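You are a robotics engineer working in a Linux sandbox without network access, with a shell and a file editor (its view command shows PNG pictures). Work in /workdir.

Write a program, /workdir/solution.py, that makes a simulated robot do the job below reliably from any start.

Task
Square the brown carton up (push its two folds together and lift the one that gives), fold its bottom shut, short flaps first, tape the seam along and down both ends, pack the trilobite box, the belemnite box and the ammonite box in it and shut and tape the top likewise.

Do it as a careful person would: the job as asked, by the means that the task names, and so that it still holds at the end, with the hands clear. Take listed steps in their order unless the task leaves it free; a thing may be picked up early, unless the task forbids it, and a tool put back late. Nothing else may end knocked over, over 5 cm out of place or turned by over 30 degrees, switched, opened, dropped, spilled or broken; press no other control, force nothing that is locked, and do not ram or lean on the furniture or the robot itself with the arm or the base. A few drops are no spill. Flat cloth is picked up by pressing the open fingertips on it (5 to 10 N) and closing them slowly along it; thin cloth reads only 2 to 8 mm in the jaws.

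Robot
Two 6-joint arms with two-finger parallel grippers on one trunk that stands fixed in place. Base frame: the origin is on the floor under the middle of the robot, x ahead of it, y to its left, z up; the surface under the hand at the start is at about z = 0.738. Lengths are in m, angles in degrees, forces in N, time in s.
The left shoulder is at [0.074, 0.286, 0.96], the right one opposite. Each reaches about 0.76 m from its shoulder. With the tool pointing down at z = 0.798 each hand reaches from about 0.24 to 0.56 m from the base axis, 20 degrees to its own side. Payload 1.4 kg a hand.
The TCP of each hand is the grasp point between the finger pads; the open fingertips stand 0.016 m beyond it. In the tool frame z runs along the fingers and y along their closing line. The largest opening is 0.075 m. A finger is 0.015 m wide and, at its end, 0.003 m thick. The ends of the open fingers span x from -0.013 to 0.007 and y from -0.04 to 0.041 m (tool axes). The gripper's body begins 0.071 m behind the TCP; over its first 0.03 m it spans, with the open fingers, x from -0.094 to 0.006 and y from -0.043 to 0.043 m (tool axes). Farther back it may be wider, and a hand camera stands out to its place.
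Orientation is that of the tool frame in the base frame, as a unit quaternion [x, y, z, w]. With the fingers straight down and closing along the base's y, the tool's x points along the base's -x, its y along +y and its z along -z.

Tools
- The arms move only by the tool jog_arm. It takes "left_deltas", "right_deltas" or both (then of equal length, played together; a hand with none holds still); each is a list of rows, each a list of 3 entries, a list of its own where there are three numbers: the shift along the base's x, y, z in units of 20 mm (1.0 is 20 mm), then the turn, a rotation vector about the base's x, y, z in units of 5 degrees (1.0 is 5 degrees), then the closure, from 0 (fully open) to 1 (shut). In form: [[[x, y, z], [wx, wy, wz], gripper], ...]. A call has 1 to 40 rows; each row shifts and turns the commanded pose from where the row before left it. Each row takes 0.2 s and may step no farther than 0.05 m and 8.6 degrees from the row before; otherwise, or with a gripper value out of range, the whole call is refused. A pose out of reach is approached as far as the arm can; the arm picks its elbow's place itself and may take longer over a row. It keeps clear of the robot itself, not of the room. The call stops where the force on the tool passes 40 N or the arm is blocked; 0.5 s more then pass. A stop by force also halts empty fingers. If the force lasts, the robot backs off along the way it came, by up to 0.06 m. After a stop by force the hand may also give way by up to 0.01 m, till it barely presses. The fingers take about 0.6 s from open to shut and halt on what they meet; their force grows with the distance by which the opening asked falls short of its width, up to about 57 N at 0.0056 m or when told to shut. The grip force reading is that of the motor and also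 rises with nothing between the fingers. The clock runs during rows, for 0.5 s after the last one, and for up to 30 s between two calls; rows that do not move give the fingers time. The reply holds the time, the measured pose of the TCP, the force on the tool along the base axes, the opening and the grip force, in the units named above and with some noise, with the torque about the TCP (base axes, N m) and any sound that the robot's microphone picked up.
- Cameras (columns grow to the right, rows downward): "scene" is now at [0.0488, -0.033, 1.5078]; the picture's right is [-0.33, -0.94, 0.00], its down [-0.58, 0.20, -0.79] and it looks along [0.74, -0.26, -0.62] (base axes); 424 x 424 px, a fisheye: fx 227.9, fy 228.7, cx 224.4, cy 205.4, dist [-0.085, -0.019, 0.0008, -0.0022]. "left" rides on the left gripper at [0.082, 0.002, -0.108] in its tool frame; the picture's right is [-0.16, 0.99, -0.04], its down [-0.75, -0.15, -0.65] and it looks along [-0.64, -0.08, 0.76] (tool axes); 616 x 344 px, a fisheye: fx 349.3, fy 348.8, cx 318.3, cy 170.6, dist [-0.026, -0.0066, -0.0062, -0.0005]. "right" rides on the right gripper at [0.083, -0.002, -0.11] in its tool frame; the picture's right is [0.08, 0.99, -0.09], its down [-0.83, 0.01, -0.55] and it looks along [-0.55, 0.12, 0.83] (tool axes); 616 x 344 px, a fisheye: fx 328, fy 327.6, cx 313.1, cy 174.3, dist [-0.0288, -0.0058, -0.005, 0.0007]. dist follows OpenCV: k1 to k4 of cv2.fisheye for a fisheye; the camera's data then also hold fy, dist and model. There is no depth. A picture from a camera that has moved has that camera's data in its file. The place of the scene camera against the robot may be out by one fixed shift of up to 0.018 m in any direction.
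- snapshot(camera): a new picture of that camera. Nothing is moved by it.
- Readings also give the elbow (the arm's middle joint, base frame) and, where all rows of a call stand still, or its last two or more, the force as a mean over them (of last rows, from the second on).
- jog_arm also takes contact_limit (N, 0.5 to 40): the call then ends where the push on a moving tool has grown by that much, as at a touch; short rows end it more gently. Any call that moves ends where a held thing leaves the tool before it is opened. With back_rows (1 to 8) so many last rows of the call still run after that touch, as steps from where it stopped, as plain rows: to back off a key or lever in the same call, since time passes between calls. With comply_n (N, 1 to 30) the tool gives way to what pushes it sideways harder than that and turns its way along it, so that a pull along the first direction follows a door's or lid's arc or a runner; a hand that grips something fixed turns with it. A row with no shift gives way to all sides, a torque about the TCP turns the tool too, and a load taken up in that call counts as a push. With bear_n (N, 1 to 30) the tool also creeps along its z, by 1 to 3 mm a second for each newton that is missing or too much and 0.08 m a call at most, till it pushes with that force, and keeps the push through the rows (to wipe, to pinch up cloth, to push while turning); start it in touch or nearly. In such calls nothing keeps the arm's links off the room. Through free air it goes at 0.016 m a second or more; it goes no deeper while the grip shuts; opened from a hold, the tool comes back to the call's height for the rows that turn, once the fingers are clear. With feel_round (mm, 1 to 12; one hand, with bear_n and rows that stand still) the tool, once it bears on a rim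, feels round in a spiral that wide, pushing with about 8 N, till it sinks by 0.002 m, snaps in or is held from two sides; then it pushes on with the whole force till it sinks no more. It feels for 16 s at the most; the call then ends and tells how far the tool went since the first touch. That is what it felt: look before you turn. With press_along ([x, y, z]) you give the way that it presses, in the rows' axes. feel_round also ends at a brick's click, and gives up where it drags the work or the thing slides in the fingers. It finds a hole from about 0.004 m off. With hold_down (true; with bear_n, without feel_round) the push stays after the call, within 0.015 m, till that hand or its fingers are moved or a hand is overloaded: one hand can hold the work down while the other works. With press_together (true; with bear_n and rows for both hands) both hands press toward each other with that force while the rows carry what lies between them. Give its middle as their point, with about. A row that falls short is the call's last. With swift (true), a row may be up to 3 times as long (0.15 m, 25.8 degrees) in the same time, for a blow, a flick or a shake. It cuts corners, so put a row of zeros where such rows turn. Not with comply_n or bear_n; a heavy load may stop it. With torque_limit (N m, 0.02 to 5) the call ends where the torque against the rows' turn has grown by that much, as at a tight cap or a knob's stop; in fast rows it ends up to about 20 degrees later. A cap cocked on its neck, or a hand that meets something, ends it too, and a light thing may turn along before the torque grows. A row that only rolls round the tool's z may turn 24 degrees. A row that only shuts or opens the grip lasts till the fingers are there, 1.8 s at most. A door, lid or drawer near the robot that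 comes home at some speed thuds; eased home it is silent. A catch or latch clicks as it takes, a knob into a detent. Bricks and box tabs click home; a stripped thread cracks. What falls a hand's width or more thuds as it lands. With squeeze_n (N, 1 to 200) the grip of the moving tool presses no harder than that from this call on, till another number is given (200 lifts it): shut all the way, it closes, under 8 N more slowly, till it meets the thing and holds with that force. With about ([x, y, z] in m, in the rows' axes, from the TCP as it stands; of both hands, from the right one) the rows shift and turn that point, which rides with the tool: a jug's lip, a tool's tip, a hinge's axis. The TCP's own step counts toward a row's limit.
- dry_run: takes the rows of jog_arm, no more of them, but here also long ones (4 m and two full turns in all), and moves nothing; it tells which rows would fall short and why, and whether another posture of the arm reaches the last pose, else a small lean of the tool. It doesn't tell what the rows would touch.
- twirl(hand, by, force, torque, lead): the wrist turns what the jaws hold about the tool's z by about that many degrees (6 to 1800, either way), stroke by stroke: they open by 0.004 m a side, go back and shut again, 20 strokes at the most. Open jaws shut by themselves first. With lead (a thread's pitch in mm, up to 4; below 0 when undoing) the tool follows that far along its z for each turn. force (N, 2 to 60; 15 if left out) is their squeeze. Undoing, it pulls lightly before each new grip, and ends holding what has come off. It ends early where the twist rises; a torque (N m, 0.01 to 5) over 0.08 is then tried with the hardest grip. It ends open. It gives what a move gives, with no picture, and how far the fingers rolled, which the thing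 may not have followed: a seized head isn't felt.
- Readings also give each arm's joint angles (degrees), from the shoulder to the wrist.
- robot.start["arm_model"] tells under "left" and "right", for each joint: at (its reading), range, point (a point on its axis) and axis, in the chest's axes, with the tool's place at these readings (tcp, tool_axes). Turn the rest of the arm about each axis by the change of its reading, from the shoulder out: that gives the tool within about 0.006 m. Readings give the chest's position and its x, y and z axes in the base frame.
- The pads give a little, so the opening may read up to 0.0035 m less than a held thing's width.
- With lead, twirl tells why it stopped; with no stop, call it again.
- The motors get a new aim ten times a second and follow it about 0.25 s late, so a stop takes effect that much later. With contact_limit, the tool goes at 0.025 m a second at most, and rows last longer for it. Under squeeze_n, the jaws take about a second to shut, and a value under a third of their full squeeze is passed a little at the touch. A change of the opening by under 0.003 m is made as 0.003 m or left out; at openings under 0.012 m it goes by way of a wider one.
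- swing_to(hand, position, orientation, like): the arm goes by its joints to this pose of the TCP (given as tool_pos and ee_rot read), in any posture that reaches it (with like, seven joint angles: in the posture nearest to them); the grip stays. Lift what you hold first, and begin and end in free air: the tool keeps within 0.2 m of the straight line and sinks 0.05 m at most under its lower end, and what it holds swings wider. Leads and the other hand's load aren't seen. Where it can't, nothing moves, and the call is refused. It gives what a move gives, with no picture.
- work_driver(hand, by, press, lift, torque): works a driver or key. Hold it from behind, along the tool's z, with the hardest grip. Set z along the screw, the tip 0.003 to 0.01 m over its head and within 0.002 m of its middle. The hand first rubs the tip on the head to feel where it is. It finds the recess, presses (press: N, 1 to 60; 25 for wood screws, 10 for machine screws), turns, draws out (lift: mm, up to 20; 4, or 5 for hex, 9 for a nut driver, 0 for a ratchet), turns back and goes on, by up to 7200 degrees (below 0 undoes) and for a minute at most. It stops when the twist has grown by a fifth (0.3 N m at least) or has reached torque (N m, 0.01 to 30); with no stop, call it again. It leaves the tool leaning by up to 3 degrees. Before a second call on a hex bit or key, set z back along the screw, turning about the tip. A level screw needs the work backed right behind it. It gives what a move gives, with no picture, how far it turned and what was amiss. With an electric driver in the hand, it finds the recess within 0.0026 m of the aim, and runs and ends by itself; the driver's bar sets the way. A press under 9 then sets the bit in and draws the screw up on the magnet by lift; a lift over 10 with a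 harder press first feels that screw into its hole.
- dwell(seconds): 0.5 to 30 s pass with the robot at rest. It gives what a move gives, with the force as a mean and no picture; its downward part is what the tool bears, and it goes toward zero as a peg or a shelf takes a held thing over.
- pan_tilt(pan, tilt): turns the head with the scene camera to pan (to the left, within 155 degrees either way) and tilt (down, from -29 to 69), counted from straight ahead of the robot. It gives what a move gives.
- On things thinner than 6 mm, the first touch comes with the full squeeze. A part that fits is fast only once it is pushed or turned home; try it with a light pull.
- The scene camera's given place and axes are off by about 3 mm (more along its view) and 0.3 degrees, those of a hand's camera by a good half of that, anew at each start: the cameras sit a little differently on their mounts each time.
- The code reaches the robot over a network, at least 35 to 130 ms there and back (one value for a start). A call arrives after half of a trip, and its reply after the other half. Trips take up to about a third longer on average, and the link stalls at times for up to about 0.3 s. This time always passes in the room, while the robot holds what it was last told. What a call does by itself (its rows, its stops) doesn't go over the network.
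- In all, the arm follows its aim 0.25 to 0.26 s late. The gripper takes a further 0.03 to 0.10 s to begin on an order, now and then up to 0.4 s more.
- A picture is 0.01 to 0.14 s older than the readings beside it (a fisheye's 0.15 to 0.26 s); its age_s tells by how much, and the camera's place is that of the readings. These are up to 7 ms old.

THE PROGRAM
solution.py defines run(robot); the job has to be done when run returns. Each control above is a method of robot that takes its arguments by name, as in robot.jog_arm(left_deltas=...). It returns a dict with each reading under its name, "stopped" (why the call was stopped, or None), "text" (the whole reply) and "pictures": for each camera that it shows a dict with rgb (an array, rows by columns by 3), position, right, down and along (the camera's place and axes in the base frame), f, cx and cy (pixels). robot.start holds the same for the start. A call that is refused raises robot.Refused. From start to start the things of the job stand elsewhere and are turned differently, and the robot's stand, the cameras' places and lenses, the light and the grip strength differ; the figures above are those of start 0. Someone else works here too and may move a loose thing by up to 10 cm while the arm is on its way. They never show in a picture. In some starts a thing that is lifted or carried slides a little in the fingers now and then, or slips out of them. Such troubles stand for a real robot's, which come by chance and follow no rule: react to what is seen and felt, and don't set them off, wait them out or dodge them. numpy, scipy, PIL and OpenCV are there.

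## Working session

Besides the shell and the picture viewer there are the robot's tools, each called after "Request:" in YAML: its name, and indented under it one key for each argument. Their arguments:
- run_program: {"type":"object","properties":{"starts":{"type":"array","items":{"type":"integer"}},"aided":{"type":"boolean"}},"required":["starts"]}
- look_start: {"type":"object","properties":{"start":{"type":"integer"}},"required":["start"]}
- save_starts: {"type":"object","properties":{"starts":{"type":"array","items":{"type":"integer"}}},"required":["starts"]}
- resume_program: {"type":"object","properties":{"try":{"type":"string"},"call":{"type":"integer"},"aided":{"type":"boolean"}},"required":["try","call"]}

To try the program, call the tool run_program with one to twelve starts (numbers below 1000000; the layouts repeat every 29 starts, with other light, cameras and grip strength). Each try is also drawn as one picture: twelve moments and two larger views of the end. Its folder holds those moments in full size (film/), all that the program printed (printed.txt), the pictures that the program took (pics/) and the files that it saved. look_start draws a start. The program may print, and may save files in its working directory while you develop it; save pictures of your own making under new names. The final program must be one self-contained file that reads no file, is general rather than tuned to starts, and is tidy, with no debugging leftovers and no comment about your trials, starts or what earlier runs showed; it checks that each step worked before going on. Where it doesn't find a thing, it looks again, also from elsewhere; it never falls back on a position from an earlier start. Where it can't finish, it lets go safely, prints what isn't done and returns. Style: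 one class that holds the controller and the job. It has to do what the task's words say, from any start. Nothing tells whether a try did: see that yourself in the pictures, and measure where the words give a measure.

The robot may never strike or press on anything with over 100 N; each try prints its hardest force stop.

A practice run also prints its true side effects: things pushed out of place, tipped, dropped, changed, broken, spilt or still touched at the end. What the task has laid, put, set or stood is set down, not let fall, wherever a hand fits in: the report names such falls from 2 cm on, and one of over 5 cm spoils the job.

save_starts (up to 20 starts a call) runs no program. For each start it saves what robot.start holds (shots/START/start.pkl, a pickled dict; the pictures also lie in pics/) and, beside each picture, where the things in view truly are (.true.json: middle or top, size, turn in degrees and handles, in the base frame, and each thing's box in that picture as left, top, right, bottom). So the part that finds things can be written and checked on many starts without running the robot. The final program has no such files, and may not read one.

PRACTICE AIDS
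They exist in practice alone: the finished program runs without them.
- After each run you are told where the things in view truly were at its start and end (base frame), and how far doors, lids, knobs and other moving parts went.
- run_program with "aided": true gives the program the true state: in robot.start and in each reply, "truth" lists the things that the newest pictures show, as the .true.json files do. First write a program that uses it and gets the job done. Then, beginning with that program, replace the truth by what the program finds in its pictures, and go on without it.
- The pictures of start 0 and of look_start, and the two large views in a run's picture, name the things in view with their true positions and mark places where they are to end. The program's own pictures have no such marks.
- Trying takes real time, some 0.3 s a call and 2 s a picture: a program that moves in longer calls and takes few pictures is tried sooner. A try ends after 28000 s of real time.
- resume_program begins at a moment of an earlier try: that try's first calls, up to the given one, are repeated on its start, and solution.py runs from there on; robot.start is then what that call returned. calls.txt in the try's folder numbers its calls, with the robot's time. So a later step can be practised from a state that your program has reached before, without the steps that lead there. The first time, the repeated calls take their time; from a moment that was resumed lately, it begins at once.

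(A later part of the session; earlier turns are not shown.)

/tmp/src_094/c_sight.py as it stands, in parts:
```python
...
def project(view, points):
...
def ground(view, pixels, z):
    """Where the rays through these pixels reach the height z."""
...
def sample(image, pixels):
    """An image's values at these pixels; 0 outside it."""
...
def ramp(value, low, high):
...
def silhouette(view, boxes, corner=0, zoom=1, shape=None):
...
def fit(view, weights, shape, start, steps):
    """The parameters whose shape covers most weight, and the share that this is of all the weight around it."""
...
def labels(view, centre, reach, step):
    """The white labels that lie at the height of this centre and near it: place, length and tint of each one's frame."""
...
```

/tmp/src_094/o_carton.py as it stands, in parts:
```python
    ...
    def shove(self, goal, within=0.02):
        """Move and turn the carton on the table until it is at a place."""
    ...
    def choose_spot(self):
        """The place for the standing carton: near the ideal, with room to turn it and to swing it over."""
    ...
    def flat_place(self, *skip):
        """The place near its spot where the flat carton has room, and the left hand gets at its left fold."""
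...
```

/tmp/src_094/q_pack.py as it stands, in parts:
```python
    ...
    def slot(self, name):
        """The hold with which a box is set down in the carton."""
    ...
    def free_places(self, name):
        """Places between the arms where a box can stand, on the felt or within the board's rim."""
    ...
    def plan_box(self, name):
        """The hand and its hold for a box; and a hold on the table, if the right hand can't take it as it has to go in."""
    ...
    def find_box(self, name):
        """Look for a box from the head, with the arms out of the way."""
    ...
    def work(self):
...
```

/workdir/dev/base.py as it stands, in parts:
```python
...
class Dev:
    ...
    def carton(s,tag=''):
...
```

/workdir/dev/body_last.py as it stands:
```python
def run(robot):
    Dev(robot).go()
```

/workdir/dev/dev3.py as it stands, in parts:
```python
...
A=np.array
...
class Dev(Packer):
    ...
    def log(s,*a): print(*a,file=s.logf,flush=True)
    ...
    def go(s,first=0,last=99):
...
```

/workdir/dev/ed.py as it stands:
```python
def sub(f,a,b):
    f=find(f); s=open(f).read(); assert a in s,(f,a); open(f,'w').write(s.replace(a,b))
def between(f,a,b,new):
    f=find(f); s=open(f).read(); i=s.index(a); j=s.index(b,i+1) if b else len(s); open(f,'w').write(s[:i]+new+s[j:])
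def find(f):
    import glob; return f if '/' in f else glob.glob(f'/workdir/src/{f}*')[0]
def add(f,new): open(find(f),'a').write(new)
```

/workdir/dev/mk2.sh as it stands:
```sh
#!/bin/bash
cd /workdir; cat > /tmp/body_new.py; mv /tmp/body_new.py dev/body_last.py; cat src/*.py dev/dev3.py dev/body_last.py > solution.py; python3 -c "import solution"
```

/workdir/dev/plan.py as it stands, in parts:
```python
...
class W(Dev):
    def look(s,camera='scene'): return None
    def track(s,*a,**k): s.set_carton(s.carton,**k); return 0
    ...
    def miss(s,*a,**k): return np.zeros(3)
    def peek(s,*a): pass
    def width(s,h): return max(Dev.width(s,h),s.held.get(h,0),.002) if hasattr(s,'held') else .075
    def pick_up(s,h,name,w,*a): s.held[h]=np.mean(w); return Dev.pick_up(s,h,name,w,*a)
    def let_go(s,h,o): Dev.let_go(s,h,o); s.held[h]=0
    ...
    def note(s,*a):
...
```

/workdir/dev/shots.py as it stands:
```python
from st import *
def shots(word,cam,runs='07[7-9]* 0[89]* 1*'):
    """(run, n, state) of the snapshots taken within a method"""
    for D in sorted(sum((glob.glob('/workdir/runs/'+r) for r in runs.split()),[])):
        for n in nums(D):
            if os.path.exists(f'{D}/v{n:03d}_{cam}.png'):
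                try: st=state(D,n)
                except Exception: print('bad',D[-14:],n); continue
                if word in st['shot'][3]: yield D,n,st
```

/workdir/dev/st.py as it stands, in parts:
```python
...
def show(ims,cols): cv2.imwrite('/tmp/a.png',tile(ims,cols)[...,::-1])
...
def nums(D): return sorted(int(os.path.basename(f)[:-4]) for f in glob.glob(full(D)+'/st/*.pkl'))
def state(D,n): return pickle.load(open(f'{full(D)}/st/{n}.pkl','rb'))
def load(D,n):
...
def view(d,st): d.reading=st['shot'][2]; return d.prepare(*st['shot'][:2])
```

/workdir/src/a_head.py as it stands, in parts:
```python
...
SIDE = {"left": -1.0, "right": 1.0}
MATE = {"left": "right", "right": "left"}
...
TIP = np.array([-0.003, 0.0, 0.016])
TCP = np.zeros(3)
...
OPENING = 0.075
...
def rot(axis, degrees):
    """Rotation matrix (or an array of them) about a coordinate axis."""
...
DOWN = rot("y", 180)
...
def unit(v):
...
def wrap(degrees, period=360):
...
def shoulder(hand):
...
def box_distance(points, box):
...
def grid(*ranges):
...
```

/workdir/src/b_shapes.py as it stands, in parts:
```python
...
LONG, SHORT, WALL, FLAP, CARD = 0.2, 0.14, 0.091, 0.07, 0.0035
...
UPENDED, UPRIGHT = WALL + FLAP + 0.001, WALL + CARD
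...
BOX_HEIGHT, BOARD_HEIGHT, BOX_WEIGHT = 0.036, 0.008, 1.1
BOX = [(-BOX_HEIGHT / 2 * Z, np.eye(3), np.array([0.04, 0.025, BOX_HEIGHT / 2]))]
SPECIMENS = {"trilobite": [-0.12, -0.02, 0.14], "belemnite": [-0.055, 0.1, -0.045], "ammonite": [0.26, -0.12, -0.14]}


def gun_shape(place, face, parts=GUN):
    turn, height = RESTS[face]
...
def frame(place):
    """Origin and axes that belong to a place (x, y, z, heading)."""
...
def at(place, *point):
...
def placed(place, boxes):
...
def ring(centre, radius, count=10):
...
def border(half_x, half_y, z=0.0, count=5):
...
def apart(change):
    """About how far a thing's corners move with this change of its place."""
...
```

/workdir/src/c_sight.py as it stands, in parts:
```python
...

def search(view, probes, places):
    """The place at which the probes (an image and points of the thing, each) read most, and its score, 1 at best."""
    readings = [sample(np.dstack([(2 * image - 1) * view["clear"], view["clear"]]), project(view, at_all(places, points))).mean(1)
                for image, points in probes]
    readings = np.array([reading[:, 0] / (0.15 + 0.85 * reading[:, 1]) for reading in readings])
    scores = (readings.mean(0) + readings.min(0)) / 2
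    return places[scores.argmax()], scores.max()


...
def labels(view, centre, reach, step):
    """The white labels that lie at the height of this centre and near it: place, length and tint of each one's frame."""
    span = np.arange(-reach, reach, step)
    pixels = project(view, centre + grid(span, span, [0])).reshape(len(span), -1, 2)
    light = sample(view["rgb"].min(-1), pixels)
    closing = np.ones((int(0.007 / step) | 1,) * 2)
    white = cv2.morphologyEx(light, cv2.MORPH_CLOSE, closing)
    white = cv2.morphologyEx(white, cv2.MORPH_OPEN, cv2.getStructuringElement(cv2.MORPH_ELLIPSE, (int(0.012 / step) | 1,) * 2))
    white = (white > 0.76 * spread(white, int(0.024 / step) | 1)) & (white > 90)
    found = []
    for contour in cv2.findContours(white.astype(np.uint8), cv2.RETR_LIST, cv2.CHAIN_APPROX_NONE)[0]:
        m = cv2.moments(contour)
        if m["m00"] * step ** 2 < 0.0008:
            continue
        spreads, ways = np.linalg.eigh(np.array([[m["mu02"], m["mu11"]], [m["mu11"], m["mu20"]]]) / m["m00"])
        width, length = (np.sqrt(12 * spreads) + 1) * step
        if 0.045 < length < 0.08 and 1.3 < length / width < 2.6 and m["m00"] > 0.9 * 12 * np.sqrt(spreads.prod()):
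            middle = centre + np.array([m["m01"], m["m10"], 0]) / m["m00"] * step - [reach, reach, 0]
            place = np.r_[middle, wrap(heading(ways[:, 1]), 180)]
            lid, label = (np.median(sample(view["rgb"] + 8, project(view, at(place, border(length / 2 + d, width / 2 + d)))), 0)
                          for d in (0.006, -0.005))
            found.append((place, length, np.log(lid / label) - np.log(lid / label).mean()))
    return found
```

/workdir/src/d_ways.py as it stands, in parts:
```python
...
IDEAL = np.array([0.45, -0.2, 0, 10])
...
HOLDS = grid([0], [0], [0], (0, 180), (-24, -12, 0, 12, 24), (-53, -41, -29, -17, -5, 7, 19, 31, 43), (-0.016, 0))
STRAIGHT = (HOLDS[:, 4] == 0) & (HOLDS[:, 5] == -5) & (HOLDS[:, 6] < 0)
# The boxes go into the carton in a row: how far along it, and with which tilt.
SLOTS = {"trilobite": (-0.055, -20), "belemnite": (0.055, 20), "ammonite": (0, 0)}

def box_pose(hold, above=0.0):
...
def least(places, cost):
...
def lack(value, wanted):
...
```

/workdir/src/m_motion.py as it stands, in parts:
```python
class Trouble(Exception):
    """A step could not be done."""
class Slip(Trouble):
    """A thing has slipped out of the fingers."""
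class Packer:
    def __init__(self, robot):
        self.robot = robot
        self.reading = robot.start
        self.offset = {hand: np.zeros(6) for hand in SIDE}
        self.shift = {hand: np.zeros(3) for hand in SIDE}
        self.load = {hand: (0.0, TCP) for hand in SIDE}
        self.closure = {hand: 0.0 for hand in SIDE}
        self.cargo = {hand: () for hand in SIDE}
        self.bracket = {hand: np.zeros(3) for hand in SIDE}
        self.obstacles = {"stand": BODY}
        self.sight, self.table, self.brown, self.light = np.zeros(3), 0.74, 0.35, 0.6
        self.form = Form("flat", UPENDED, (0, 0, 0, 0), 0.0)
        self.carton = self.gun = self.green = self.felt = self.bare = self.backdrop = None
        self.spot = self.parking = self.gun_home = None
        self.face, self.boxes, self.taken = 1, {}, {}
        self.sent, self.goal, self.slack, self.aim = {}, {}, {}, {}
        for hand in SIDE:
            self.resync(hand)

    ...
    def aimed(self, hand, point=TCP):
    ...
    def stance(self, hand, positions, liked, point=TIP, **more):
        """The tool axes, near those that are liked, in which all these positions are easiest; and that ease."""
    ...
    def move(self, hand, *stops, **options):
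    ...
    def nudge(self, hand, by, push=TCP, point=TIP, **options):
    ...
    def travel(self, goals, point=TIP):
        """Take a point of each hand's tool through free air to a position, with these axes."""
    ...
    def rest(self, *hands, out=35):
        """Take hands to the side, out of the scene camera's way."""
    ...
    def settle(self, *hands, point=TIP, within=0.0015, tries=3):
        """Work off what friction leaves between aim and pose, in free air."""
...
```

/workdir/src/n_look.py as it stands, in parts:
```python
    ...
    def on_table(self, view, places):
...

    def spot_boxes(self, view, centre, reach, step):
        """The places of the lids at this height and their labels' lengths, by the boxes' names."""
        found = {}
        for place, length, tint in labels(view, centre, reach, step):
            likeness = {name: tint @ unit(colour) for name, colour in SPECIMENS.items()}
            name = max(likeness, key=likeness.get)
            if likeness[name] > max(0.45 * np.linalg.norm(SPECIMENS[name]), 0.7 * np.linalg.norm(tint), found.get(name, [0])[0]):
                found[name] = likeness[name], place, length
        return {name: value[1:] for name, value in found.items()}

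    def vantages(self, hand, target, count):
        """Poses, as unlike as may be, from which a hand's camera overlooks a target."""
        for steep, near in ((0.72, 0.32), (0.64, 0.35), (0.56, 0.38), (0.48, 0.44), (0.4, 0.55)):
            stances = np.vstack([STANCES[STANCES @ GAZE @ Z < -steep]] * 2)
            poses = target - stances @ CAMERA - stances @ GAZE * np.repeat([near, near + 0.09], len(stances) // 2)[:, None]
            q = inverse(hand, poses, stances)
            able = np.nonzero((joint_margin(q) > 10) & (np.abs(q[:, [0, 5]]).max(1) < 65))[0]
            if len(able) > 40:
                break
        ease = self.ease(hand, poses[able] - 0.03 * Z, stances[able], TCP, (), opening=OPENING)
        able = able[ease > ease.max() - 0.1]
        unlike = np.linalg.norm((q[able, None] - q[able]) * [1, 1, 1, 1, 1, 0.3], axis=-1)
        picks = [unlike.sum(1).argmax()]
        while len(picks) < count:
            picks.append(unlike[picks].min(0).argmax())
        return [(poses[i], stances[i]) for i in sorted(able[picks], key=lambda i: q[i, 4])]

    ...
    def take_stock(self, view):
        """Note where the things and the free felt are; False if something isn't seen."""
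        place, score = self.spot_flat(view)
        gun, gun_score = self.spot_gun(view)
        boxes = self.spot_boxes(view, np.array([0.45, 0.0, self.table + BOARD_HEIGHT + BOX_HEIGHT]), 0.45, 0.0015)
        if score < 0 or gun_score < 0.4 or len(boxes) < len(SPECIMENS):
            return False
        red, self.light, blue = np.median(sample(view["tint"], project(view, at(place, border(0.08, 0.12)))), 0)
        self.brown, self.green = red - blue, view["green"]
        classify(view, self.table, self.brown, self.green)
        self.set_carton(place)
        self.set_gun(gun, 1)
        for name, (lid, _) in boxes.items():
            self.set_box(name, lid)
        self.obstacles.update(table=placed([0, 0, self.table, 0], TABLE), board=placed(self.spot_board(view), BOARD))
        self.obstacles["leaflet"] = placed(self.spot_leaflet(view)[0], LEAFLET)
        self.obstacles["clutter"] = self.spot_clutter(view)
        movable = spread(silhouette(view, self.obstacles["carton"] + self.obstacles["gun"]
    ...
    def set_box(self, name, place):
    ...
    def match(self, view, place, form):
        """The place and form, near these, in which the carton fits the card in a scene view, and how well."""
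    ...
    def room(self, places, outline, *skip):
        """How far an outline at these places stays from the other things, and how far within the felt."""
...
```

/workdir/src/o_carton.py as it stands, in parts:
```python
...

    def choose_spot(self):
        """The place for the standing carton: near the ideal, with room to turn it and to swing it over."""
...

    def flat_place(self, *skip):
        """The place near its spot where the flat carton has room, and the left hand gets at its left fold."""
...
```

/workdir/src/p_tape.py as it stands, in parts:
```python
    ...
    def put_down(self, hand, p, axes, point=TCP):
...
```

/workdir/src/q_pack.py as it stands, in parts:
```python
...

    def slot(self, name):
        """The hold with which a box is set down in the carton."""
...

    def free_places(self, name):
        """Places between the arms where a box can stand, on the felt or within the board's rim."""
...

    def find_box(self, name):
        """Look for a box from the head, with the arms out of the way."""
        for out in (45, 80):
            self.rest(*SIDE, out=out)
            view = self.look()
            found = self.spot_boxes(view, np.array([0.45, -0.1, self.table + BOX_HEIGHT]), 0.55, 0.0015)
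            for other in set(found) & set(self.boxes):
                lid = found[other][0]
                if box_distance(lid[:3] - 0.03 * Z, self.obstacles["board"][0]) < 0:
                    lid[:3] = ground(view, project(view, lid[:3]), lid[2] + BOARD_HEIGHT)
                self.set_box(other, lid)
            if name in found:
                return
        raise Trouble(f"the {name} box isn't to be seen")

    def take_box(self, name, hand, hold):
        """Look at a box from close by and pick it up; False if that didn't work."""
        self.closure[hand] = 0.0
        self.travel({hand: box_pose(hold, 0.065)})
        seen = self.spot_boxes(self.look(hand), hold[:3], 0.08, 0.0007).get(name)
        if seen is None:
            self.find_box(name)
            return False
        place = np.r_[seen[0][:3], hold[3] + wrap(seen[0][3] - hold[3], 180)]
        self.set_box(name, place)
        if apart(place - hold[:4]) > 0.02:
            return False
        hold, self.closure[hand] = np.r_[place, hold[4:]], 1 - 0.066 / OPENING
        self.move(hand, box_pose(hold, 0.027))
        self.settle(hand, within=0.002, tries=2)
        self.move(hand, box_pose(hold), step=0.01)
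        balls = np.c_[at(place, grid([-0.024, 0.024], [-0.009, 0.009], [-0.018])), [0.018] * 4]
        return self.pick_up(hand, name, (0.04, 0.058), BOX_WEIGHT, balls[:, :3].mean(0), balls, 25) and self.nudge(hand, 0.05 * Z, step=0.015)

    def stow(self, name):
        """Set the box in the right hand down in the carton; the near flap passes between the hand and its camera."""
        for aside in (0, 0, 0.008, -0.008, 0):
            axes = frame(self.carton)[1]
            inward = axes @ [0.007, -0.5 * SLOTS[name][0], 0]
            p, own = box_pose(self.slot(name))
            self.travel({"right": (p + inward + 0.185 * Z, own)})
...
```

```bash
cd /workdir && for d in runs/07[89]* runs/08* runs/09[1-4]* runs/101*; do grep -n "left the tool" $d/log.txt 2>/dev/null | while IFS=: read n rest; do echo -n "${d#runs/} $(echo $rest | cut -c1-28) :: "; sed -n "$((n+1)),$((n+8))p" $d/log.txt | grep -E '^[0-9]+ t' | head -1 | sed -E 's/ q\[[^]]*\]//' | cut -c1-130; done; done; echo; ls -d runs/07[89]* runs/08* runs/09[1-4]* runs/101* | wc -l; dev/lr 101_start2034 384 400
```

```text
082_start2035 STOP row 29 (right hand): th :: 135 t274 let_go<travel r [451,-469,1088] e[0,-1,2] w0  C=[423,-200,860,0,90] lbf=89 fbf=78 bbf=70 btf=2 gun=[333,-582,771,94,174]
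085_start2035 STOP row 19 (right hand): th :: 162 t326 let_go<turn_gun_over r [497,-536,969] e[0,0,1] w0  fbf=75 bbf=62 gun=[453,-560,772,-125,0]
093_start2030 STOP row 4 (right hand): the :: 425 t752 let_go<take_box r [409,34,808] e[0,0,0] w0  tri=[415,37,757,15,0]
093_start2031 STOP row 9 (left hand): the  :: 389 t770 let_go<travel l [466,86,798] e[0,1,0] w0  bel=[470,90,760,51,12]
093_start2035 STOP row 24 (right hand): th :: 174 t348 let_go<travel r [428,-540,1060] e[0,0,2] w0 
093_start2035 STOP row 30 (right hand): th :: 291 t574 let_go<travel r [426,-543,1106] e[0,0,1] w0 
093_start2035 STOP row 4 (right hand): the :: 531 t967 let_go<take_gun r [260,-689,814] e[0,-1,2] w0  gun=[293,-658,772,16,0]
093_start2050 STOP row 5 (left hand): the  :: 294 t582 let_go<put_down l [431,-9,782] e[1,2,0] w0  bel=[445,-32,752,7,0]
094_start2040 STOP row 5 (right hand): the :: 225 t422 let_go<roll r [512,-382,1070] e[0,-2,2] w0  C=[454,-220,857,-168,90] ltf=1
094_start2041 STOP row 1 (right hand): the :: 155 t302 let_go<settle r [525,-354,1044] e[0,0,2] w0  C=[456,-200,849,12,90] btf=1 ftf=0 rtf=1
101_start2034 STOP row 5 (right hand): the :: 213 t413 let_go<travel r [460,-635,899] e[-1,0,0] w0  gun=[477,-633,759,23,0]
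101_start2034 STOP row 4 (right hand): the :: 393 t707 let_go<take_box r [400,26,799] e[0,0,0] w0  amm=[409,25,748,-121,0]
101_start2034 SWING 391 left stopped (righ :: 393 t707 let_go<take_box r [400,26,799] e[0,0,0] w0  amm=[409,25,748,-121,0]

57
386 t699 take_box r [398,28,751] e[-3,-1,1] w66 
389 t702 jaws<pick_up r [402,27,748] e[1,-1,-2] w52 NEAR {'r:ammonite': -44}
 STOP row 4 (right hand): the held thing left the tool; the commanded pose is now the measured one 
 SWING 391 left stopped (right hand): the held thing left the tool; the commanded pose is now the measured one
 SWING 392 right None
393 t707 let_go<take_box r [400,26,799] e[0,0,0] amm=[409,25,748,-121,0]
394 t708 jaws<let_go r [400,26,799] e[0,0,0] w75 
395 t714 travel<rest l [250,491,989] e[-1,0,-1] w66 | r [248,-490,992] e[-3,1,2] w75 C=[nan,-174,90]
! plan_box (0.65 right [411,26,765,59,0,-5,0] None) 
397 t715 travel<rest l [282,453,988] e[1,-2,-2] w66 
398 t721 travel<take_box r [398,14,815] e[-5,1,0] w75 C=[496,-211,778,-174,90]
```

```bash
cd /workdir && cat > /tmp/s.py <<'E'
import glob,re
for D in sorted(sum((glob.glob('/workdir/runs/'+g) for g in '078* 079* 080* 081* 091* 093* 094* 101*'.split()),[])):
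    try: L=open(D+'/log.txt').read().splitlines()
    except OSError: continue
    t=t0=0; k=0; out=[]; held=0; on=False
    for l in L:
        m=re.match(r'(\d+) t(\d+) (\S+)',l)
        if m:
            t=int(m[2])
            if m[3]=='jaws<pick_up': t0=t; k+=1; on=True; what='g' if 'gun' in l else 'b'
            if m[3].startswith('let_go') and on:
                held+=t-t0; on=False
                if m[3] not in('let_go<put_down','let_go<stow') or flag: out.append(f'#{k}{what} after {t-t0}s')
            if 'swing' not in l.lower(): flag=False
        if 'left the tool' in l: flag=True
    if k>5: print(D[14:],k,held,*out,end=' | ')
E
python3 /tmp/s.py; echo; dev/lr 093_start2031 384 392; dev/lr 093_start2050 288 297; head -c 600 runs/101_start2034/calls.txt
```

```text
078_start2032 12 226 | 078_start2037 10 210 | 078_start2050 15 302 #14g after 5s | 079_start2044 12 225 | 081_start2039 12 235 | 091_start2036 9 223 | 091_start2042 14 320 | 091_start2045 11 209 | 091_start2046 10 206 | 091_start2048 12 230 | 093_start2030 13 295 #6b after 6s | 093_start2031 16 367 #9b after 8s | 093_start2035 21 370 #3g after 11s #5g after 18s #8g after 12s #10g after 18s #16g after 6s | 093_start2049 10 223 | 093_start2050 12 145 #6b after 11s | 093_start2051 12 226 | 094_start2033 12 234 | 094_start2034 10 0 | 094_start2038 11 234 | 094_start2043 12 234 | 094_start2052 12 244 | 094_start2059 14 248 | 101_start2034 15 251 #3g after 8s #11b after 5s | 101_start2047 10 228 | 101_start2054 11 231 | 101_start2055 11 220 | 101_start2057 12 239 | 101_start2058 12 246 | 
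384 t762 jaws<pick_up l [503,150,761] e[0,1,-1] w49 NEAR {'l:belemnite': -48} bel=[504,150,759,80,0]
385 t764 take_box l [504,151,807] e[0,3,-5] w48 bel=[504,151,801,81,2]
 STOP row 9 (left hand): the held thing left the tool; the commanded pose is now the measured one 
 SWING 387 left None
 SWING 388 right None
389 t770 let_go<travel l [466,86,798] e[0,1,0] bel=[470,90,760,51,12]
390 t771 jaws<let_go l [466,86,798] e[0,1,0] w75 
391 t775 travel<rest l [252,492,991] e[1,1,1] w75 | r [252,-492,991] e[1,-1,1] w55 C=[437,-203,858,-170,90]
! plan_box (0.615 left [478,91,769,46,0,-29,0] [430,40,769,0,0,-29,0]) 
288 t571 jaws<pick_up l [581,202,762] e[0,-1,-2] w50 NEAR {'l:belemnite': -52}
289 t572 take_box l [579,201,808] e[-3,-2,-6] w50 bel=[591,186,807,-57,0]
290 t577 travel<put_down l [409,1,791] e[-5,1,-5] w50 bel=[427,1,786,-1,1]
 STOP row 5 (left hand): the held thing left the tool; the commanded pose is now the measured one 
 SWING 292 left None
 SWING 293 right None
294 t582 let_go<put_down l [431,-9,782] e[1,2,0] bel=[445,-32,752,7,0]
295 t584 jaws<let_go l [430,-10,782] e[1,1,1] w75 bel=[445,-29,752,6,0]
296 t588 travel<rest l [250,493,993] e[-1,2,3] w75 | r [250,-492,991] e[-1,-1,1] w57 C=[450,-202,858,-155,90]
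! plan_box (0.477 right [447,-27,771,6,0,-53,0] [450,0,771,20,0,-53,0]) 
1 4.0 s jog_arm
2 5.2 s pan_tilt
3 5.2 s snapshot
4 11.5 s jog_arm
5 12.7 s dwell
6 12.8 s snapshot
7 15.3 s jog_arm
8 16.5 s dwell
9 16.6 s snapshot
10 20.8 s jog_arm
11 22.0 s dwell
12 22.1 s snapshot
13 24.6 s jog_arm
14 25.8 s dwell
15 25.8 s snapshot
16 31.5 s jog_arm
17 34.9 s jog_arm
18 36.1 s dwell
19 36.2 s snapshot
20 39.2 s jog_arm
21 40.4 s dwell
22 40.5 s snapshot
23 45.7 s jog_arm
24 46.9 s dwell
25 47.0 s snapshot
26 49.8 s jog_arm
27 51.0 s dwell
28 51.1 s snapshot
29 57.0 s jog_arm
30 59.1 s snapshot
31 63.5 s jog_arm
32 64.7 s dwell
33 64.7 s snapshot
34 66.5 s jog_arm
35 67.
```

```bash
cd /workdir && cat > /tmp/v.py <<'E'
from shots import *
I=[]
for run in('101_start2054','101_start2057'):
    L=[(D,n,st) for D,n,st in shots('','right',run) if st['shot'][3].startswith(('stow','take_box'))]
    P=[l for l in L if l[2]['shot'][3].startswith('stow')]
    for D,n,st in [L[0],P[1],P[2]]: I.append(cv2.resize(st['shot'][1]['rgb'],None,fx=.75,fy=.75))
show(I,3)
E
dev/py /tmp/v.py
```

```text
(no output)
```

View /tmp/a.png

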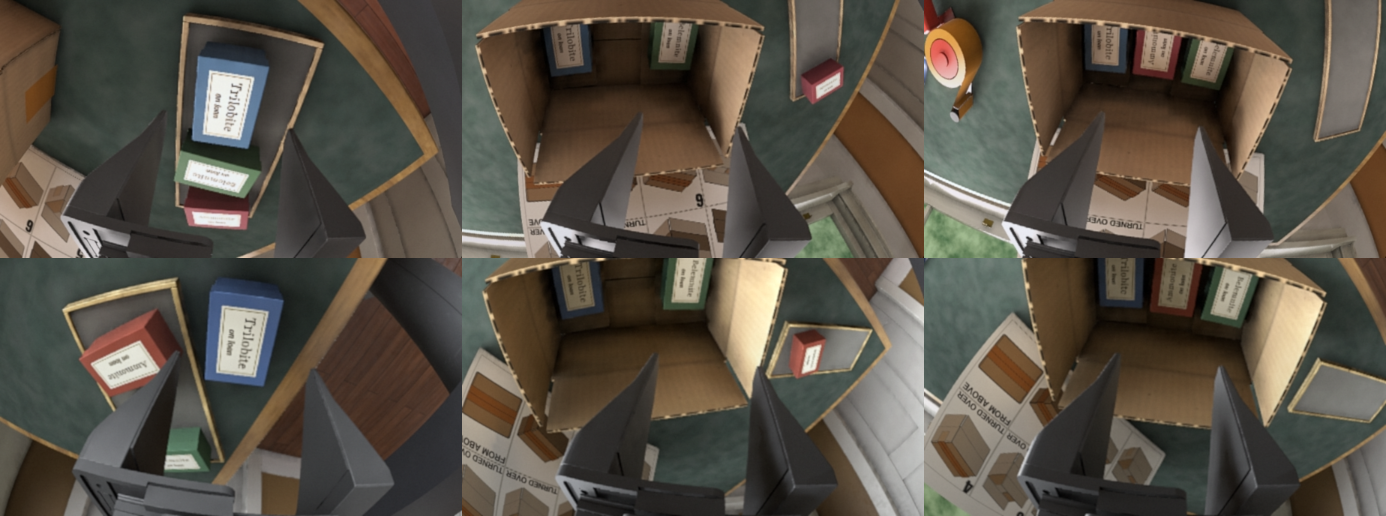

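```bash
cd /workdir && cat > /tmp/v.py <<'E'
from shots import *
import collections
G=collections.defaultdict(list)
def ch(t): return np.array([t[0]-t[2], t[1]-(t[0]+t[2])/2, t.mean()])
seen=set()
for D,n,st in shots('','right','09[1-4]* 101*'):
    w=st['shot'][3]
    if not w.startswith(('stow','take_box')): continue
    d=load(D,n); v=view(d,st)
    if w.startswith('take'):
        for k,p in d.boxes.items():
            f=d.spot_boxes(v,p[:3],.06,.001).get(k)
            if f and (D,k) not in seen:
                seen.add((D,k))
                G[k].append(ch(np.median(sample(v['tint'],project(v,at(f[0],border(.036,.022)))),0)))
                G['label'].append(ch(np.median(sample(v['tint'],project(v,at(f[0],border(.022,.01)))),0)))
    else:
        k=[k for k in SPECIMENS if k in d.boxes][0]; p=d.slot(k)[:4]
        px=project(v,at(d.carton,grid([.068],np.linspace(-.08,.08,9),[.02,.04,.06]))); c=np.median(sample(v['tint'],px)[sample(v['clear'],px)>.9],0)
        G['in card'].append(ch(c))
        px=project(v,at(d.carton,grid([.068],np.linspace(-.08,.08,9),[.13,.14,.15]))); G['flap'].append(ch(np.median(sample(v['tint'],px)[sample(v['clear'],px)>.9],0)))
        if (D,'s') not in seen:
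            seen.add((D,'s')); s0=state(D,3); v0=view(d,s0); c0=state(D,nums(D)[1])['carton']
            G['scene card'].append(ch(np.median(sample(v0['tint'],project(v0,at(c0,border(.08,.12)))),0)))
            for k,p in state(D,nums(D)[1])['boxes'].items():
                t=sample(v0['tint'],project(v0,at(p,border(.04,.025,-.018,9)))); t=np.array([ch(x) for x in t])
                G['scene '+k].append(t[np.argsort({'t':t[:,0],'b':-t[:,1],'a':t[:,1]}[k[0]])[4]])
for k,v in sorted(G.items()):
    v=np.array(v); print(k,len(v),np.nanmedian(v,0).round(2),np.nanmin(v,0).round(2),np.nanmax(v,0).round(2))
E
time dev/py /tmp/v.py 2>&1 | grep -v Warn
```

```text
ammonite 22 [ 0.64 -0.36  0.44] [ 0.33 -0.53  0.09] [ 0.91 -0.19  1.06]
belemnite 22 [0.03 0.11 0.47] [-0.24  0.01  0.09] [0.2  0.2  0.95]
flap 65 [ 0.6  -0.06  0.3 ] [ 0.16 -0.18 -0.57] [0.99 0.07 1.06]
in card 65 [ 0.76 -0.03 -0.51] [ 0.28 -0.2  -1.27] [1.14 0.12 0.01]
label 66 [ 0.1  -0.11  1.21] [-0.28 -0.2   0.92] [ 0.34 -0.02  1.58]
scene ammonite 22 [ 0.73 -0.39 -0.25] [ 0.33 -0.46 -0.64] [ 1.02 -0.26  0.65]
scene belemnite 22 [ 0.06  0.11 -0.09] [-0.    0.04 -0.54] [0.23 0.19 0.6 ]
scene card 22 [ 0.53 -0.06  0.69] [ 0.43 -0.12  0.43] [ 0.66 -0.    0.83]
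scene trilobite 22 [-0.38 -0.15  0.2 ] [-0.54 -0.22 -0.75] [-0.24 -0.08  0.93]
trilobite 22 [-0.46 -0.15  0.62] [-0.69 -0.22  0.26] [-0.32 -0.07  1.17]
real	0m18.145s
user	0m15.779s
sys	0m1.556s
```

```bash
cd /workdir && cp -r src /tmp/src_101 && cat dev/plan.py dev/all.sh dev/body_drop.py; grep -c "shove<pack" runs/09[134]*/log.txt runs/101*/log.txt | grep -v ":0"; grep -h "^! plan_box" runs/09[134]*/log.txt runs/101*/log.txt | sed -E 's/! plan_box \(([-0-9.e]+).*/\1/' | sort -g | head -12 | tr '\n' ' '
```

```text
"""plan.py starts : whole job on a kinematic fake with a world that follows the plan"""
from fake import *
from solution import *
class W(Dev):
    def look(s,camera='scene'): return None
    def track(s,*a,**k): s.set_carton(s.carton,**k); return 0
    def is_open(s,v): return s.step!=6
    def stripe(s,*a): return np.ones(11)*(s.step!=6)
    def find_gun(s,*a): return 0
    def spot_hub(s,v): return s.gun,1
    def roll(s,*a,**k): Dev.roll(s,*a,**k); return True
    def miss(s,*a,**k): return np.zeros(3)
    def peek(s,*a): pass
    def width(s,h): return max(Dev.width(s,h),s.held.get(h,0),.002) if hasattr(s,'held') else .075
    def pick_up(s,h,name,w,*a): s.held[h]=np.mean(w); return Dev.pick_up(s,h,name,w,*a)
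    def let_go(s,h,o): Dev.let_go(s,h,o); s.held[h]=0
    def spot_boxes(s,*a): return {k:(v,.06) for k,v in s.boxes.items()}
    def note(s,*a):
        if isinstance(a[0],str) and a[0] in SIDE: s.E.append((s.step,'over'+a[0][0],a[1]))
    def pose(s,h,point=TCP): return s.aimed(h,point) if h in s.aim else Dev.pose(s,h,point)
    def recognise(s,*g): s.set_carton(g[-1][0],**g[-1][1]._asdict()); return len(g)-1
    def survey(s):
        T=s.truth; s.held={}; s.table=T['brown carton']['centre'][2]-.002; P=lambda k,z=0,dy=0:np.r_[T[k]['centre'][:2],s.table+z,T[k]['yaw']+dy]
        c=P('brown carton',0,90); s.set_carton(np.r_[at(c,0,-.07,0),c[3]]); s.set_gun(P('red tape gun'),1)
        for k in SPECIMENS: s.set_box(k,P(k+' box',.044))
        l=P('carton leaflet',0,90); s.obstacles.update(table=placed([0,0,s.table,0],TABLE),board=placed(P('loan board'),BOARD),leaflet=placed(np.r_[at(l,-.0965,0,0),l[3]],LEAFLET))
        edge=max(.21,min(at(s.carton,CORNERS*FLAT[0][2])[:,0].min()+.01,.29)); s.felt=np.minimum(MAP[...,0]-edge,1).astype(np.float32)
        if 'polishing cloth' in T: s.obstacles['clutter']=placed(np.r_[T['polishing cloth']['centre'][:2],s.table+.02,0],[(TCP,np.eye(3),A([.09,.09,.02]))])
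        s.rest(*SIDE)
for n,i in (('plan_shove',0),('stance',1),('plan_box',0),('plan_stand',0),('plan_carry',2)):
    def mk(n,i):
        def wrapped(s,*a,**k):
            r=getattr(Dev,n)(s,*a,**k); s.E.append((s.step,n.replace('plan_','')[:5]+(a[0][0] if n=='stance' else a[0][0] if n in('plan_short','plan_long') else r[1][0]+'R'*(r[3] is not None) if n=='plan_box' else r[1][0] if n=='plan_stand' else ''),r[i])); return r
        setattr(W,n,wrapped)
    mk(n,i)
def truth(s):
    st,T=shot(s)
    for o in range(1001,1021):
        if o%29==s: T={**shot(o)[1],**T}
    for D in glob.glob(f'/workdir/runs/*_start*/st'):
        if int(D.split('start')[1][:-3])%29==s and any(k not in T for k in('red tape gun','loan board','carton leaflet','polishing cloth')):
            for f in glob.glob(D+'/1?.pkl')[:3]: T={**pickle.load(open(f,'rb'))['truth'],**T}
    c=T['brown carton']['centre']; B=A([T[k+' box']['centre'][:2] for k in SPECIMENS])
    T.setdefault('red tape gun',dict(centre=[c[0]+.03,c[1]-.38],yaw=0)); T.setdefault('carton leaflet',dict(centre=[c[0]+.34,c[1]-.08],yaw=-90)); T.setdefault('loan board',dict(centre=B.mean(0),yaw=heading(np.linalg.svd(B-B.mean(0))[2][1])))
    return st,{k:dict(v,name=k) for k,v in T.items()}
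if __name__=='__main__':
  for s in map(int,sys.argv[1:]):
    try: F=Fake(*truth(s))
    except KeyError: continue
    os.makedirs(f'/tmp/fake/{s}',exist_ok=True); os.chdir(f'/tmp/fake/{s}'); d=W(F); d.E=[]; t=time.process_time(); err=''
    try:
        for d.step,(name,f) in enumerate(d.steps()):
            if not any(w in name for w in os.environ.get('SKIP','').split()): d.log('==',name); f()
    except Trouble as e: err=f'{name}: {e}'
    import re; near={}
    for l in open('log.txt'):
        for k,v in re.findall(r"'(\w:[^']*)': (-\d+)",l):
            k=l.split()[2].split('<')[-1][:7]+k[:5]
            if int(v)<-6 and 'pick_up' not in k and k!='packl:boa': near[k]=min(near.get(k,0),int(v))
    print(s,mm(d.spot[[0,1]]),'t%.0f+%.0f'%(d.reading['t'],time.process_time()-t),'sh%d R%d'%(sum(e[1]=='shove' for e in d.E),sum('R' in e[1] for e in d.E)),*[f'{i}{n}{e:.2f}' for i,n,e in d.E if e<.12 and 'box' not in n or 'stand' in n and e<.15],*[f'{k}{v}' for k,v in near.items()],err,flush=True)
#!/bin/bash
cd /workdir; (dev/py dev/plan.py $(seq 0 2 28) > /tmp/p0.txt 2>&1 &  dev/py dev/plan.py $(seq 1 2 28) > /tmp/p1.txt 2>&1; wait); sort -n /tmp/p0.txt /tmp/p1.txt | cut -c1-${1:-170}
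def drops(d,seed,count):
    rng=np.random.default_rng(seed)
    try:
        if 'gun' not in d.obstacles: d.carry_gun(d.parking); d.log('== recovered',d.n)
        for k in range(count):
            while not d.take_gun(TAPING): d.carry_gun(d.parking)
            kind=(k+seed)%4
            if kind==3:
                p,a=d.roller_pose(0,-0.17,0)[:2]; path=d.route('right',p-a@NOSE,a,d.aim['left']); d.play({'right':path[:int(len(path)*rng.uniform(.4,.85))]})
            else:
                d.travel({'right':d.roller_pose(0,-0.17,0)[:2]},NOSE)
                if kind==1: d.roll((0,-0.13,-0.052),step=.015)
                if kind==2: d.roll((0,-0.13,0.03),(0,rng.uniform(-.09,-.02),0.025,85),step=.015)
            d.peek(); d.log('== drop',kind,d.n); d.jaws('right',.03); d.let_go('right',OPENING); d.carry_gun(d.parking); d.log('== recovered',d.n)
        d.log('== DONE')
    except (Trouble,d.robot.Refused) as e: d.log('TROUBLE',e)
-1.35 -0.45 -0.398 -0.267 0.227 0.227 0.227 0.245 0.245 0.245 0.316 0.316 
```

```bash
cd /workdir && cat > /tmp/e.py <<'E'
from ed import *
sub('b_','''SPECIMENS = {''','''BOX_RESTS = np.array([[0.04, 0.025, 0.018], [0.04, 0.018, 0.025], [0.025, 0.018, 0.04]])
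# The tints of the lids against their labels; and the mixes of tints against the felt that tell their paints, with their ranges.
SPECIMENS = {''')
sub('b_','''"ammonite": [0.26, -0.12, -0.14]}
''','''"ammonite": [0.26, -0.12, -0.14]}
PAINTS = {"trilobite": ([-1, 0, 1], 0.1, 0.3), "belemnite": ([-0.47, 1.03, -0.47], 0.04, 0.1), "ammonite": ([0.65, -1, 0.35], 0.2, 0.34)}
CARD_TINT = np.array([0.6, 0.28, 0.08])
''')
sub('c_','''def search(view''','''def paint(tint, name):
    """How much each pixel has the colour of a box, from 0 to 1."""
    mix, *limits = PAINTS[name]
    return ramp(cv2.GaussianBlur(tint @ mix, (0, 0), 1), *limits)


def search(view''')
sub('d_','SLOTS = {"trilobite": (-0.055, -20), "belemnite": (0.055, 20), "ammonite": (0, 0)}','SLOTS = (-0.055, -20), (0.055, 20), (0, 0)')
sub('m_','self.face, self.boxes, self.taken = 1, {}, {}','self.face, self.boxes, self.taken, self.slots = 1, {}, {}, list(SLOTS)')
sub('n_','''    def vantages(''','''    def spot_fallen_box(self, view, name, places):
        """The place of a box on whichever face, by its colour and as if it stood upright; or None."""
        colour = paint(view["tint"], name)
        size = int(0.035 * view["focus"][0] / np.linalg.norm(places.mean(0)[:3] - view["position"]))
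        colour = cv2.morphologyEx(cv2.morphologyEx(colour, cv2.MORPH_OPEN, np.ones((3, 3))), cv2.MORPH_CLOSE, np.ones((size | 1,) * 2))
        places = places[self.room(places, np.array([0.02 * Z]), name, "board")[0] > 0.005]
        start = search(view, [(colour, ring(0.025 * Z, 0.02)), (colour, ring(0.025 * Z, 0.008))], places)[0]
        start[2] += BOARD_HEIGHT * (box_distance(start[:3] + 0.005 * Z, self.obstacles["board"][0]) < 0)
        weights, guesses = (2 * colour - 1) * view["clear"], []
        for shape in ([(half * Z, np.eye(3), half)] for half in BOX_RESTS):
            for turn in (0, 60, 120):
                place = fit(view, weights, lambda p: placed(p, shape), start + [0, 0, 0, turn], [0.008, 0.008, 0, 16])[0]
                guesses.append((weights[silhouette(view, placed(place, shape)) > 0], place + [0, 0, BOX_HEIGHT, 0]))
        covered, place = max(guesses, key=lambda guess: guess[0].sum())
        self.note("fallen", place, covered.mean())
        return place if covered.sum() > 0.3 * covered.size else None

    def vantages(''')
between('o_','    def choose_spot(','    def flat_place(','''    def choose_spot(self, thing=TCP, distance=0.0):
        """The place for the standing carton: near the ideal, with room to turn it and to swing it over, and so far from a thing."""
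        places = self.places(0.01, [IDEAL[3]])
        outline = np.vstack([ring(0.01 * Z, 0.125, 24), ring(0.01 * Z, 0.05), ring(0.12 * Z, 0.17, 16)]) * [0.8, 1, 1]
        things, felt = self.room(places, outline, "carton", "gun")
        stretch, away = (np.linalg.norm(places[:, :2] - point[:2], axis=1) for point in (shoulder("left"), thing))
        return least(places, (places - IDEAL)[:, :2] ** 2 @ [32, 12] + 3 * lack(things, 0.05) + 8 * lack(things, 0.025)
                     + 6 * lack(felt, 0.01) + 9 * lack(0.675, stretch) + 5 * lack(away, distance))

''')
between('q_','    def slot(','    def free_places(','''    def slot(self):
        """The pose in which the next box is set down in the carton."""
        along, tilt = self.slots[0]
        lid = at(self.carton, -0.015, along, 2 * CARD + BOX_HEIGHT + abs(tilt) / 3000)
        return box_pose(np.r_[lid, self.carton[3], tilt, HOLDS[STRAIGHT][0, 5:]])

''')
between('q_','    def find_box(','    def peek(','''    def find_box(self, name):
        """Look for a box from the head, with the arms out of the way, and then the carton too."""
        for out, nearer in ((45, 0), (80, 0), (80, 0.07)):
            if nearer:
                self.shove(self.spot - [nearer, 0, 0, 0])
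            self.rest(*SIDE, out=out)
            view = self.look()
            self.track(view)
            found = self.spot_boxes(view, np.array([0.45, -0.1, self.table + BOX_HEIGHT]), 0.55, 0.0015)
            for other in set(found) & set(self.boxes):
                lid = found[other]
                if box_distance(lid[:3] - 0.03 * Z, self.obstacles["board"][0]) < 0:
                    lid[:3] = ground(view, project(view, lid[:3]), lid[2] + BOARD_HEIGHT)
                self.set_box(other, lid)
            place = found[name] if name in found else self.spot_fallen_box(view, name, self.on_table(view, self.places(0.008, [0], IDEAL + [0, 0.1, 0, 0], 0.42)))
            if place is not None:
                return self.set_box(name, place)
        raise Trouble(f"the {name} box isn't to be seen")

    def take_box(self, name, hand, hold):
        """Look at a box from close by and pick it up; False if that didn't work."""
        self.closure[hand] = 0.0
        self.travel({hand: box_pose(hold, 0.065)})
        view = self.look(hand)
        place = self.spot_boxes(view, hold[:3], 0.08, 0.0007).get(name)
        if place is None:
            place = self.spot_fallen_box(view, name, self.places(0.005, [0], hold, 0.06))
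        if place is None:
            self.find_box(name)
            return False
        place[3] = hold[3] + wrap(place[3] - hold[3], 180)
        self.set_box(name, place)
        if apart(place - hold[:4]) > 0.02:
            return False
        hold, self.closure[hand] = np.r_[place, hold[4:]], 1 - 0.066 / OPENING
        self.move(hand, box_pose(hold, 0.027))
        self.settle(hand, within=0.002, tries=2)
        self.move(hand, box_pose(hold), step=0.01)
        balls = np.c_[at(place, grid([-0.024, 0.024], [-0.009, 0.009], [-0.018])), [0.018] * 4]
        if not self.pick_up(hand, name, (0.03, 0.058), BOX_WEIGHT, balls[:, :3].mean(0), balls, 25):
            return False
        self.nudge(hand, 0.05 * Z, step=0.015)
        return True

    def stow(self, name):
        """Set the box in the right hand down in the carton; the near flap passes between the hand and its camera."""
        for aside, to_floor in ((0, True), (0, True), (0.008, True), (-0.008, True), (0, False), (0, False)):
            axes = frame(self.carton)[1]
            inward = axes @ [0.007, -0.5 * self.slots[0][0], 0]
            p, own = self.slot()
            self.travel({"right": (p + inward + 0.185 * Z, own)})
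            if self.track() > 0.015:
                continue
            p, own = self.slot()
            way = [(p + aside * axes[:, 1] + share * inward + height * Z, own) for share, height in ((1, 0.175), (0.5, 0.11), (0, 0.04))]
            self.move("right", way[0])
            self.settle("right", within=0.003, tries=2)
            self.move("right", *way[1:], step=0.02)
            if self.miss("right")[2] < 0.012:
                self.settle("right", within=0.003, tries=2)
                if self.lower(0.022) and self.lower(0.018) or not to_floor:
                    self.let_go("right", self.width("right") + 0.007)
                    self.move("right", (self.aimed("right", TIP)[0] - 0.025 * own[:, 2], own), *way[1::-1], step=0.02)
                    return
            self.move("right", *way[::-1], step=0.02)
        raise Trouble(f"the {name} box doesn't go into the carton")

    def lower(self, by):
        """Lower the right hand; False if it is held up."""
        self.nudge("right", -by * Z, -Z, step=0.008)
        return self.miss("right")[2] < 0.012

    def look_inside(self, name):
        """Look into the carton with the right hand's camera: how far along it a box lies, or None."""
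        self.track()
        p, self.closure["right"] = at(self.carton, 0.015, 0, UPRIGHT + FLAP + 0.04), 0.0
        self.travel({"right": (p, self.stance("right", [p], frame(self.carton)[1] @ rot("y", 8) @ DOWN)[0])})
        view, floor = self.look("right"), grid(np.arange(-0.055, 0.066, 0.002), np.arange(-0.096, 0.097, 0.002), [0.045])
        card = np.median(sample(view["tint"], project(view, at(self.carton, grid([0.066], np.linspace(-0.09, 0.09, 19), [0.04, 0.06])))), 0)
        shares = sample(paint(view["tint"] - card + CARD_TINT, name) * view["clear"], project(view, at(self.carton, floor)))
        self.note("inside", *[sample(paint(view["tint"] - card + CARD_TINT, k) * view["clear"], project(view, at(self.carton, floor))).mean().item() for k in SPECIMENS])
        return shares @ floor[:, 1] / shares.sum() if shares.mean() > 0.025 else None

    def pack(self, name):
        """Set a box down in the carton, by way of the table if need be, and see that it is there."""
        self.shove(self.spot, 0.035)
        for _ in range(14):
            ease, hand, hold, relay = self.plan_box(name)
            for aside in (0.05, 0.09):
                if ease < 0:
                    self.shove(self.choose_spot(hold, np.linalg.norm(self.spot[:2] - hold[:2]) + aside))
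                    ease, hand, hold, relay = self.plan_box(name)
            self.rest(MATE[hand])
            with suppress(Slip):
                if not self.take_box(name, hand, hold):
                    continue
                if relay is not None:
                    self.put_down(hand, *box_pose(relay), TIP)
                    self.set_box(name, relay[:4])
                    continue
                self.stow(name)
            along = self.look_inside(name) if hand == "right" else None
            if along is not None:
                self.slots.remove(min(self.slots, key=lambda slot: abs(slot[0] - along)))
                del self.boxes[name]
                return
            self.find_box(name)
        raise Trouble(f"the {name} box can't be packed")

''')
# label length is not used any more
between('n_','    def spot_boxes(','    def spot_fallen_box(','''    def spot_boxes(self, view, centre, reach, step):
        """The places of the lids at this height, by the boxes' names."""
        found, best = {}, {name: 0.45 * np.linalg.norm(colour) for name, colour in SPECIMENS.items()}
        for place, tint in labels(view, centre, reach, step):
            likeness = {name: tint @ unit(colour) for name, colour in SPECIMENS.items()}
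            name = max(likeness, key=likeness.get)
            if likeness[name] > max(best[name], 0.7 * np.linalg.norm(tint)):
                found[name], best[name] = place, likeness[name]
        return found

''')
sub('n_','for name, (lid, _) in boxes.items():','for name, lid in boxes.items():')
sub('c_','found.append((place, length, np.log','found.append((place, np.log')
sub('c_','place, length and tint of each one\'s frame','each one\'s place and the tint of its frame')
sub('/workdir/dev/plan.py',"return {k:(v,.06) for k,v in s.boxes.items()}","return {k:v.copy() for k,v in s.boxes.items()}\n    def look_inside(s,name):\n        try: Dev.look_inside(s,name)\n        except TypeError: return s.slots[0][0]")
E
dev/py /tmp/e.py && cat > dev/body_boxdrop.py <<'E'
class Dropper(Dev):
    script=[]
    def stow(s,name):
        kind=s.script.pop(0) if s.script else None
        if kind is None: return super().stow(name)
        if kind[0]=='table':
            _,x,y,z,yaw,tilt,lean=kind; s.travel({'right':box_pose(A([x,y,s.table+z,yaw,tilt,lean,0]))})
        else:
            _,x,y,z,yaw,tilt=kind; s.travel({'right':box_pose(np.r_[at(s.carton,x,y,.23),s.carton[3]+yaw,tilt,-5,-.016])}); s.nudge('right',(z-.23)*Z)
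        s.log('== drop',name,kind,s.n); s.let_go('right',OPENING); raise Slip('test')
E
(cat dev/body_boxdrop.py; cat <<'E'
def run(robot):
    d=Dropper(robot,'101_start2054',250)
    d.script=[('table',.36,-.02,.10,0,60,-5),None,('table',.48,.0,.10,20,60,-5),('table',.36,.04,.12,20,55,-5),('in',-.01,.03,.23,0,20),('table',.45,.0,.12,0,60,-5),None]
    d.go(8,12)
E
) | dev/mk2.sh; dev/py dev/plan.py 24 1 2 | cut -c1-200
```

```text
24 [450,-200] t1212+14 sh7 R2 
1 [450,-200] t1248+16 sh7 R3 
2 [450,-200] t1266+15 sh7 R3 
```

Request:
resume_program:
  try: "101_start2054"
  call: 250
  aided: true

```text
start 2054: the program ran to its end; ended at 511 s after 19 calls; force stops 0; side effects: loan trilobite is still touched; picture: runs/102_start2054/film.png
truly, at the start (base frame, m): brown carton middle [0.377, -0.115, 0.732], turned -84.0 degrees; trilobite box middle [0.298, 0.067, 0.756], turned 34.0 degrees; brown carton inside top [0.338, -0.12, 0.803], turned -84.0 degrees; belemnite box middle [0.371, 0.117, 0.756], turned -65.0 degrees; ammonite box middle [0.439, 0.177, 0.756], turned 133.0 degrees; loan board middle [0.357, 0.12, 0.736], turned 123.0 degrees; brown carton left bottom flap middle [0.297, -0.094, 0.738], turned to 0.0 degrees (shut 90.0, open 0.0); brown carton front bottom flap middle [0.296, -0.124, 0.732], turned to 0.0 degrees (shut 90.0, open 0.0); brown carton left wall middle [0.374, -0.085, 0.738], turned to 2.0 degrees (shut 90.0, open 0.0); brown carton back bottom flap middle [0.311, -0.263, 0.741], turned to 0.0 degrees (shut 90.0, open 0.0); brown carton back wall middle [0.392, -0.255, 0.741], turned to 178.0 degrees (shut 90.0, open 0.0); brown carton left top flap middle [0.451, -0.077, 0.738], turned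 to 0.0 degrees (shut 90.0, open 0.0); brown carton front top flap middle [0.458, -0.107, 0.732], turned to 0.0 degrees (shut 90.0, open 0.0); brown carton back top flap middle [0.473, -0.246, 0.741], turned to 0.0 degrees (shut 90.0, open 0.0); carton leaflet middle [0.707, -0.127, 0.863], turned -80.0 degrees
truly, at the end (base frame, m): brown carton middle [0.384, -0.228, 0.777], turned 100.0 degrees; trilobite box middle [0.39, 0.007, 0.905], turned 2.0 degrees; brown carton inside top [0.455, -0.215, 0.738], turned 100.0 degrees; belemnite box middle [0.371, 0.117, 0.756], turned -65.0 degrees; ammonite box middle [0.439, 0.177, 0.756], turned 132.0 degrees; brown carton right top flap middle [0.437, -0.113, 0.855], turned to 1.3 degrees (shut 90.0, open 0.0); brown carton right wall middle [0.437, -0.113, 0.777], turned to 88.0 degrees (shut 90.0, open 0.0); loan board middle [0.357, 0.12, 0.736], turned 123.0 degrees; brown carton front top flap middle [0.385, -0.228, 0.859], turned to 1.0 degrees (shut 90.0, open 0.0); brown carton right bottom flap middle [0.444, -0.147, 0.736], turned to 89.9 degrees (shut 90.0, open 0.0); brown carton back top flap middle [0.525, -0.198, 0.859], turned to -0.5 degrees (shut 90.0, open 0.0); brown carton back wall middle [0.525, -0.198, 0.777], turned to 92.0 degrees (shut 90.0, open 0.0); brown carton front bottom flap middle [0.42, -0.222, 0.732], turned to 90.2 degrees (shut 90.0, open 0.0); brown carton back bottom flap middle [0.49, -0.204, 0.732], turned to 90.2 degrees (shut 90.0, open 0.0); brown carton left top flap middle [0.473, -0.312, 0.855], turned to 1.2 degrees (shut 90.0, open 0.0); brown carton left bottom flap middle [0.465, -0.278, 0.736], turned to 89.9 degrees (shut 90.0, open 0.0)
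truly, parts that move: brown carton left bottom flap turns from 90 (shut) to 0 (open) degrees: 0 at the start, 0 to 111.3 on the way, 89.9 at the end; brown carton front bottom flap turns from 90 (shut) to 0 (open) degrees: 0 at the start, 0 to 90.4 on the way, 90.2 at the end; brown carton left wall turns from 90 (shut) to 0 (open) degrees: 2 at the start, 2 to 135 on the way, 88 at the end; brown carton back bottom flap turns from 90 (shut) to 0 (open) degrees: 0 at the start, -6.1 to 90.4 on the way, 90.2 at the end; brown carton back wall turns from 90 (shut) to 0 (open) degrees: 178 at the start, 45 to 178 on the way, 92 at the end; brown carton left top flap turns from 90 (shut) to 0 (open) degrees: 0 at the start, 0 to 1.5 on the way, 1.2 at the end; brown carton front top flap turns from 90 (shut) to 0 (open) degrees: 0 at the start, -3.3 to 1.9 on the way, 1 at the end; brown carton back top flap turns from 90 (shut) to 0 (open) degrees: 0 at the start, -7.3 to 6.1 on the way, -0.5 at the end
```

```bash
cd /workdir && cat > dev/bl <<'E'
#!/bin/bash
# box log of a run
grep -E '^==|TROUBLE|note [fi]|^! plan_box|STOP|MARGIN|lower|(jaws<let_go|#).*(tri|bel|amm)=' /workdir/runs/$1*/log.txt | sed -E 's/ q\[[^]]*\]//; s/ C=\[[^]]*\]//; s/([0-9]\.[0-9]{3})[0-9]+/\1/g; s/  +/ /g; s/\b0\././g' | cut -c1-130
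E
chmod +x dev/bl; dev/bl 102
```

```text
== 8 packing the trilobite box call 250
! plan_box (.592 right [300,68,772,34,0,-5,0] None) 
TROUBLE the arm's way is blocked
```

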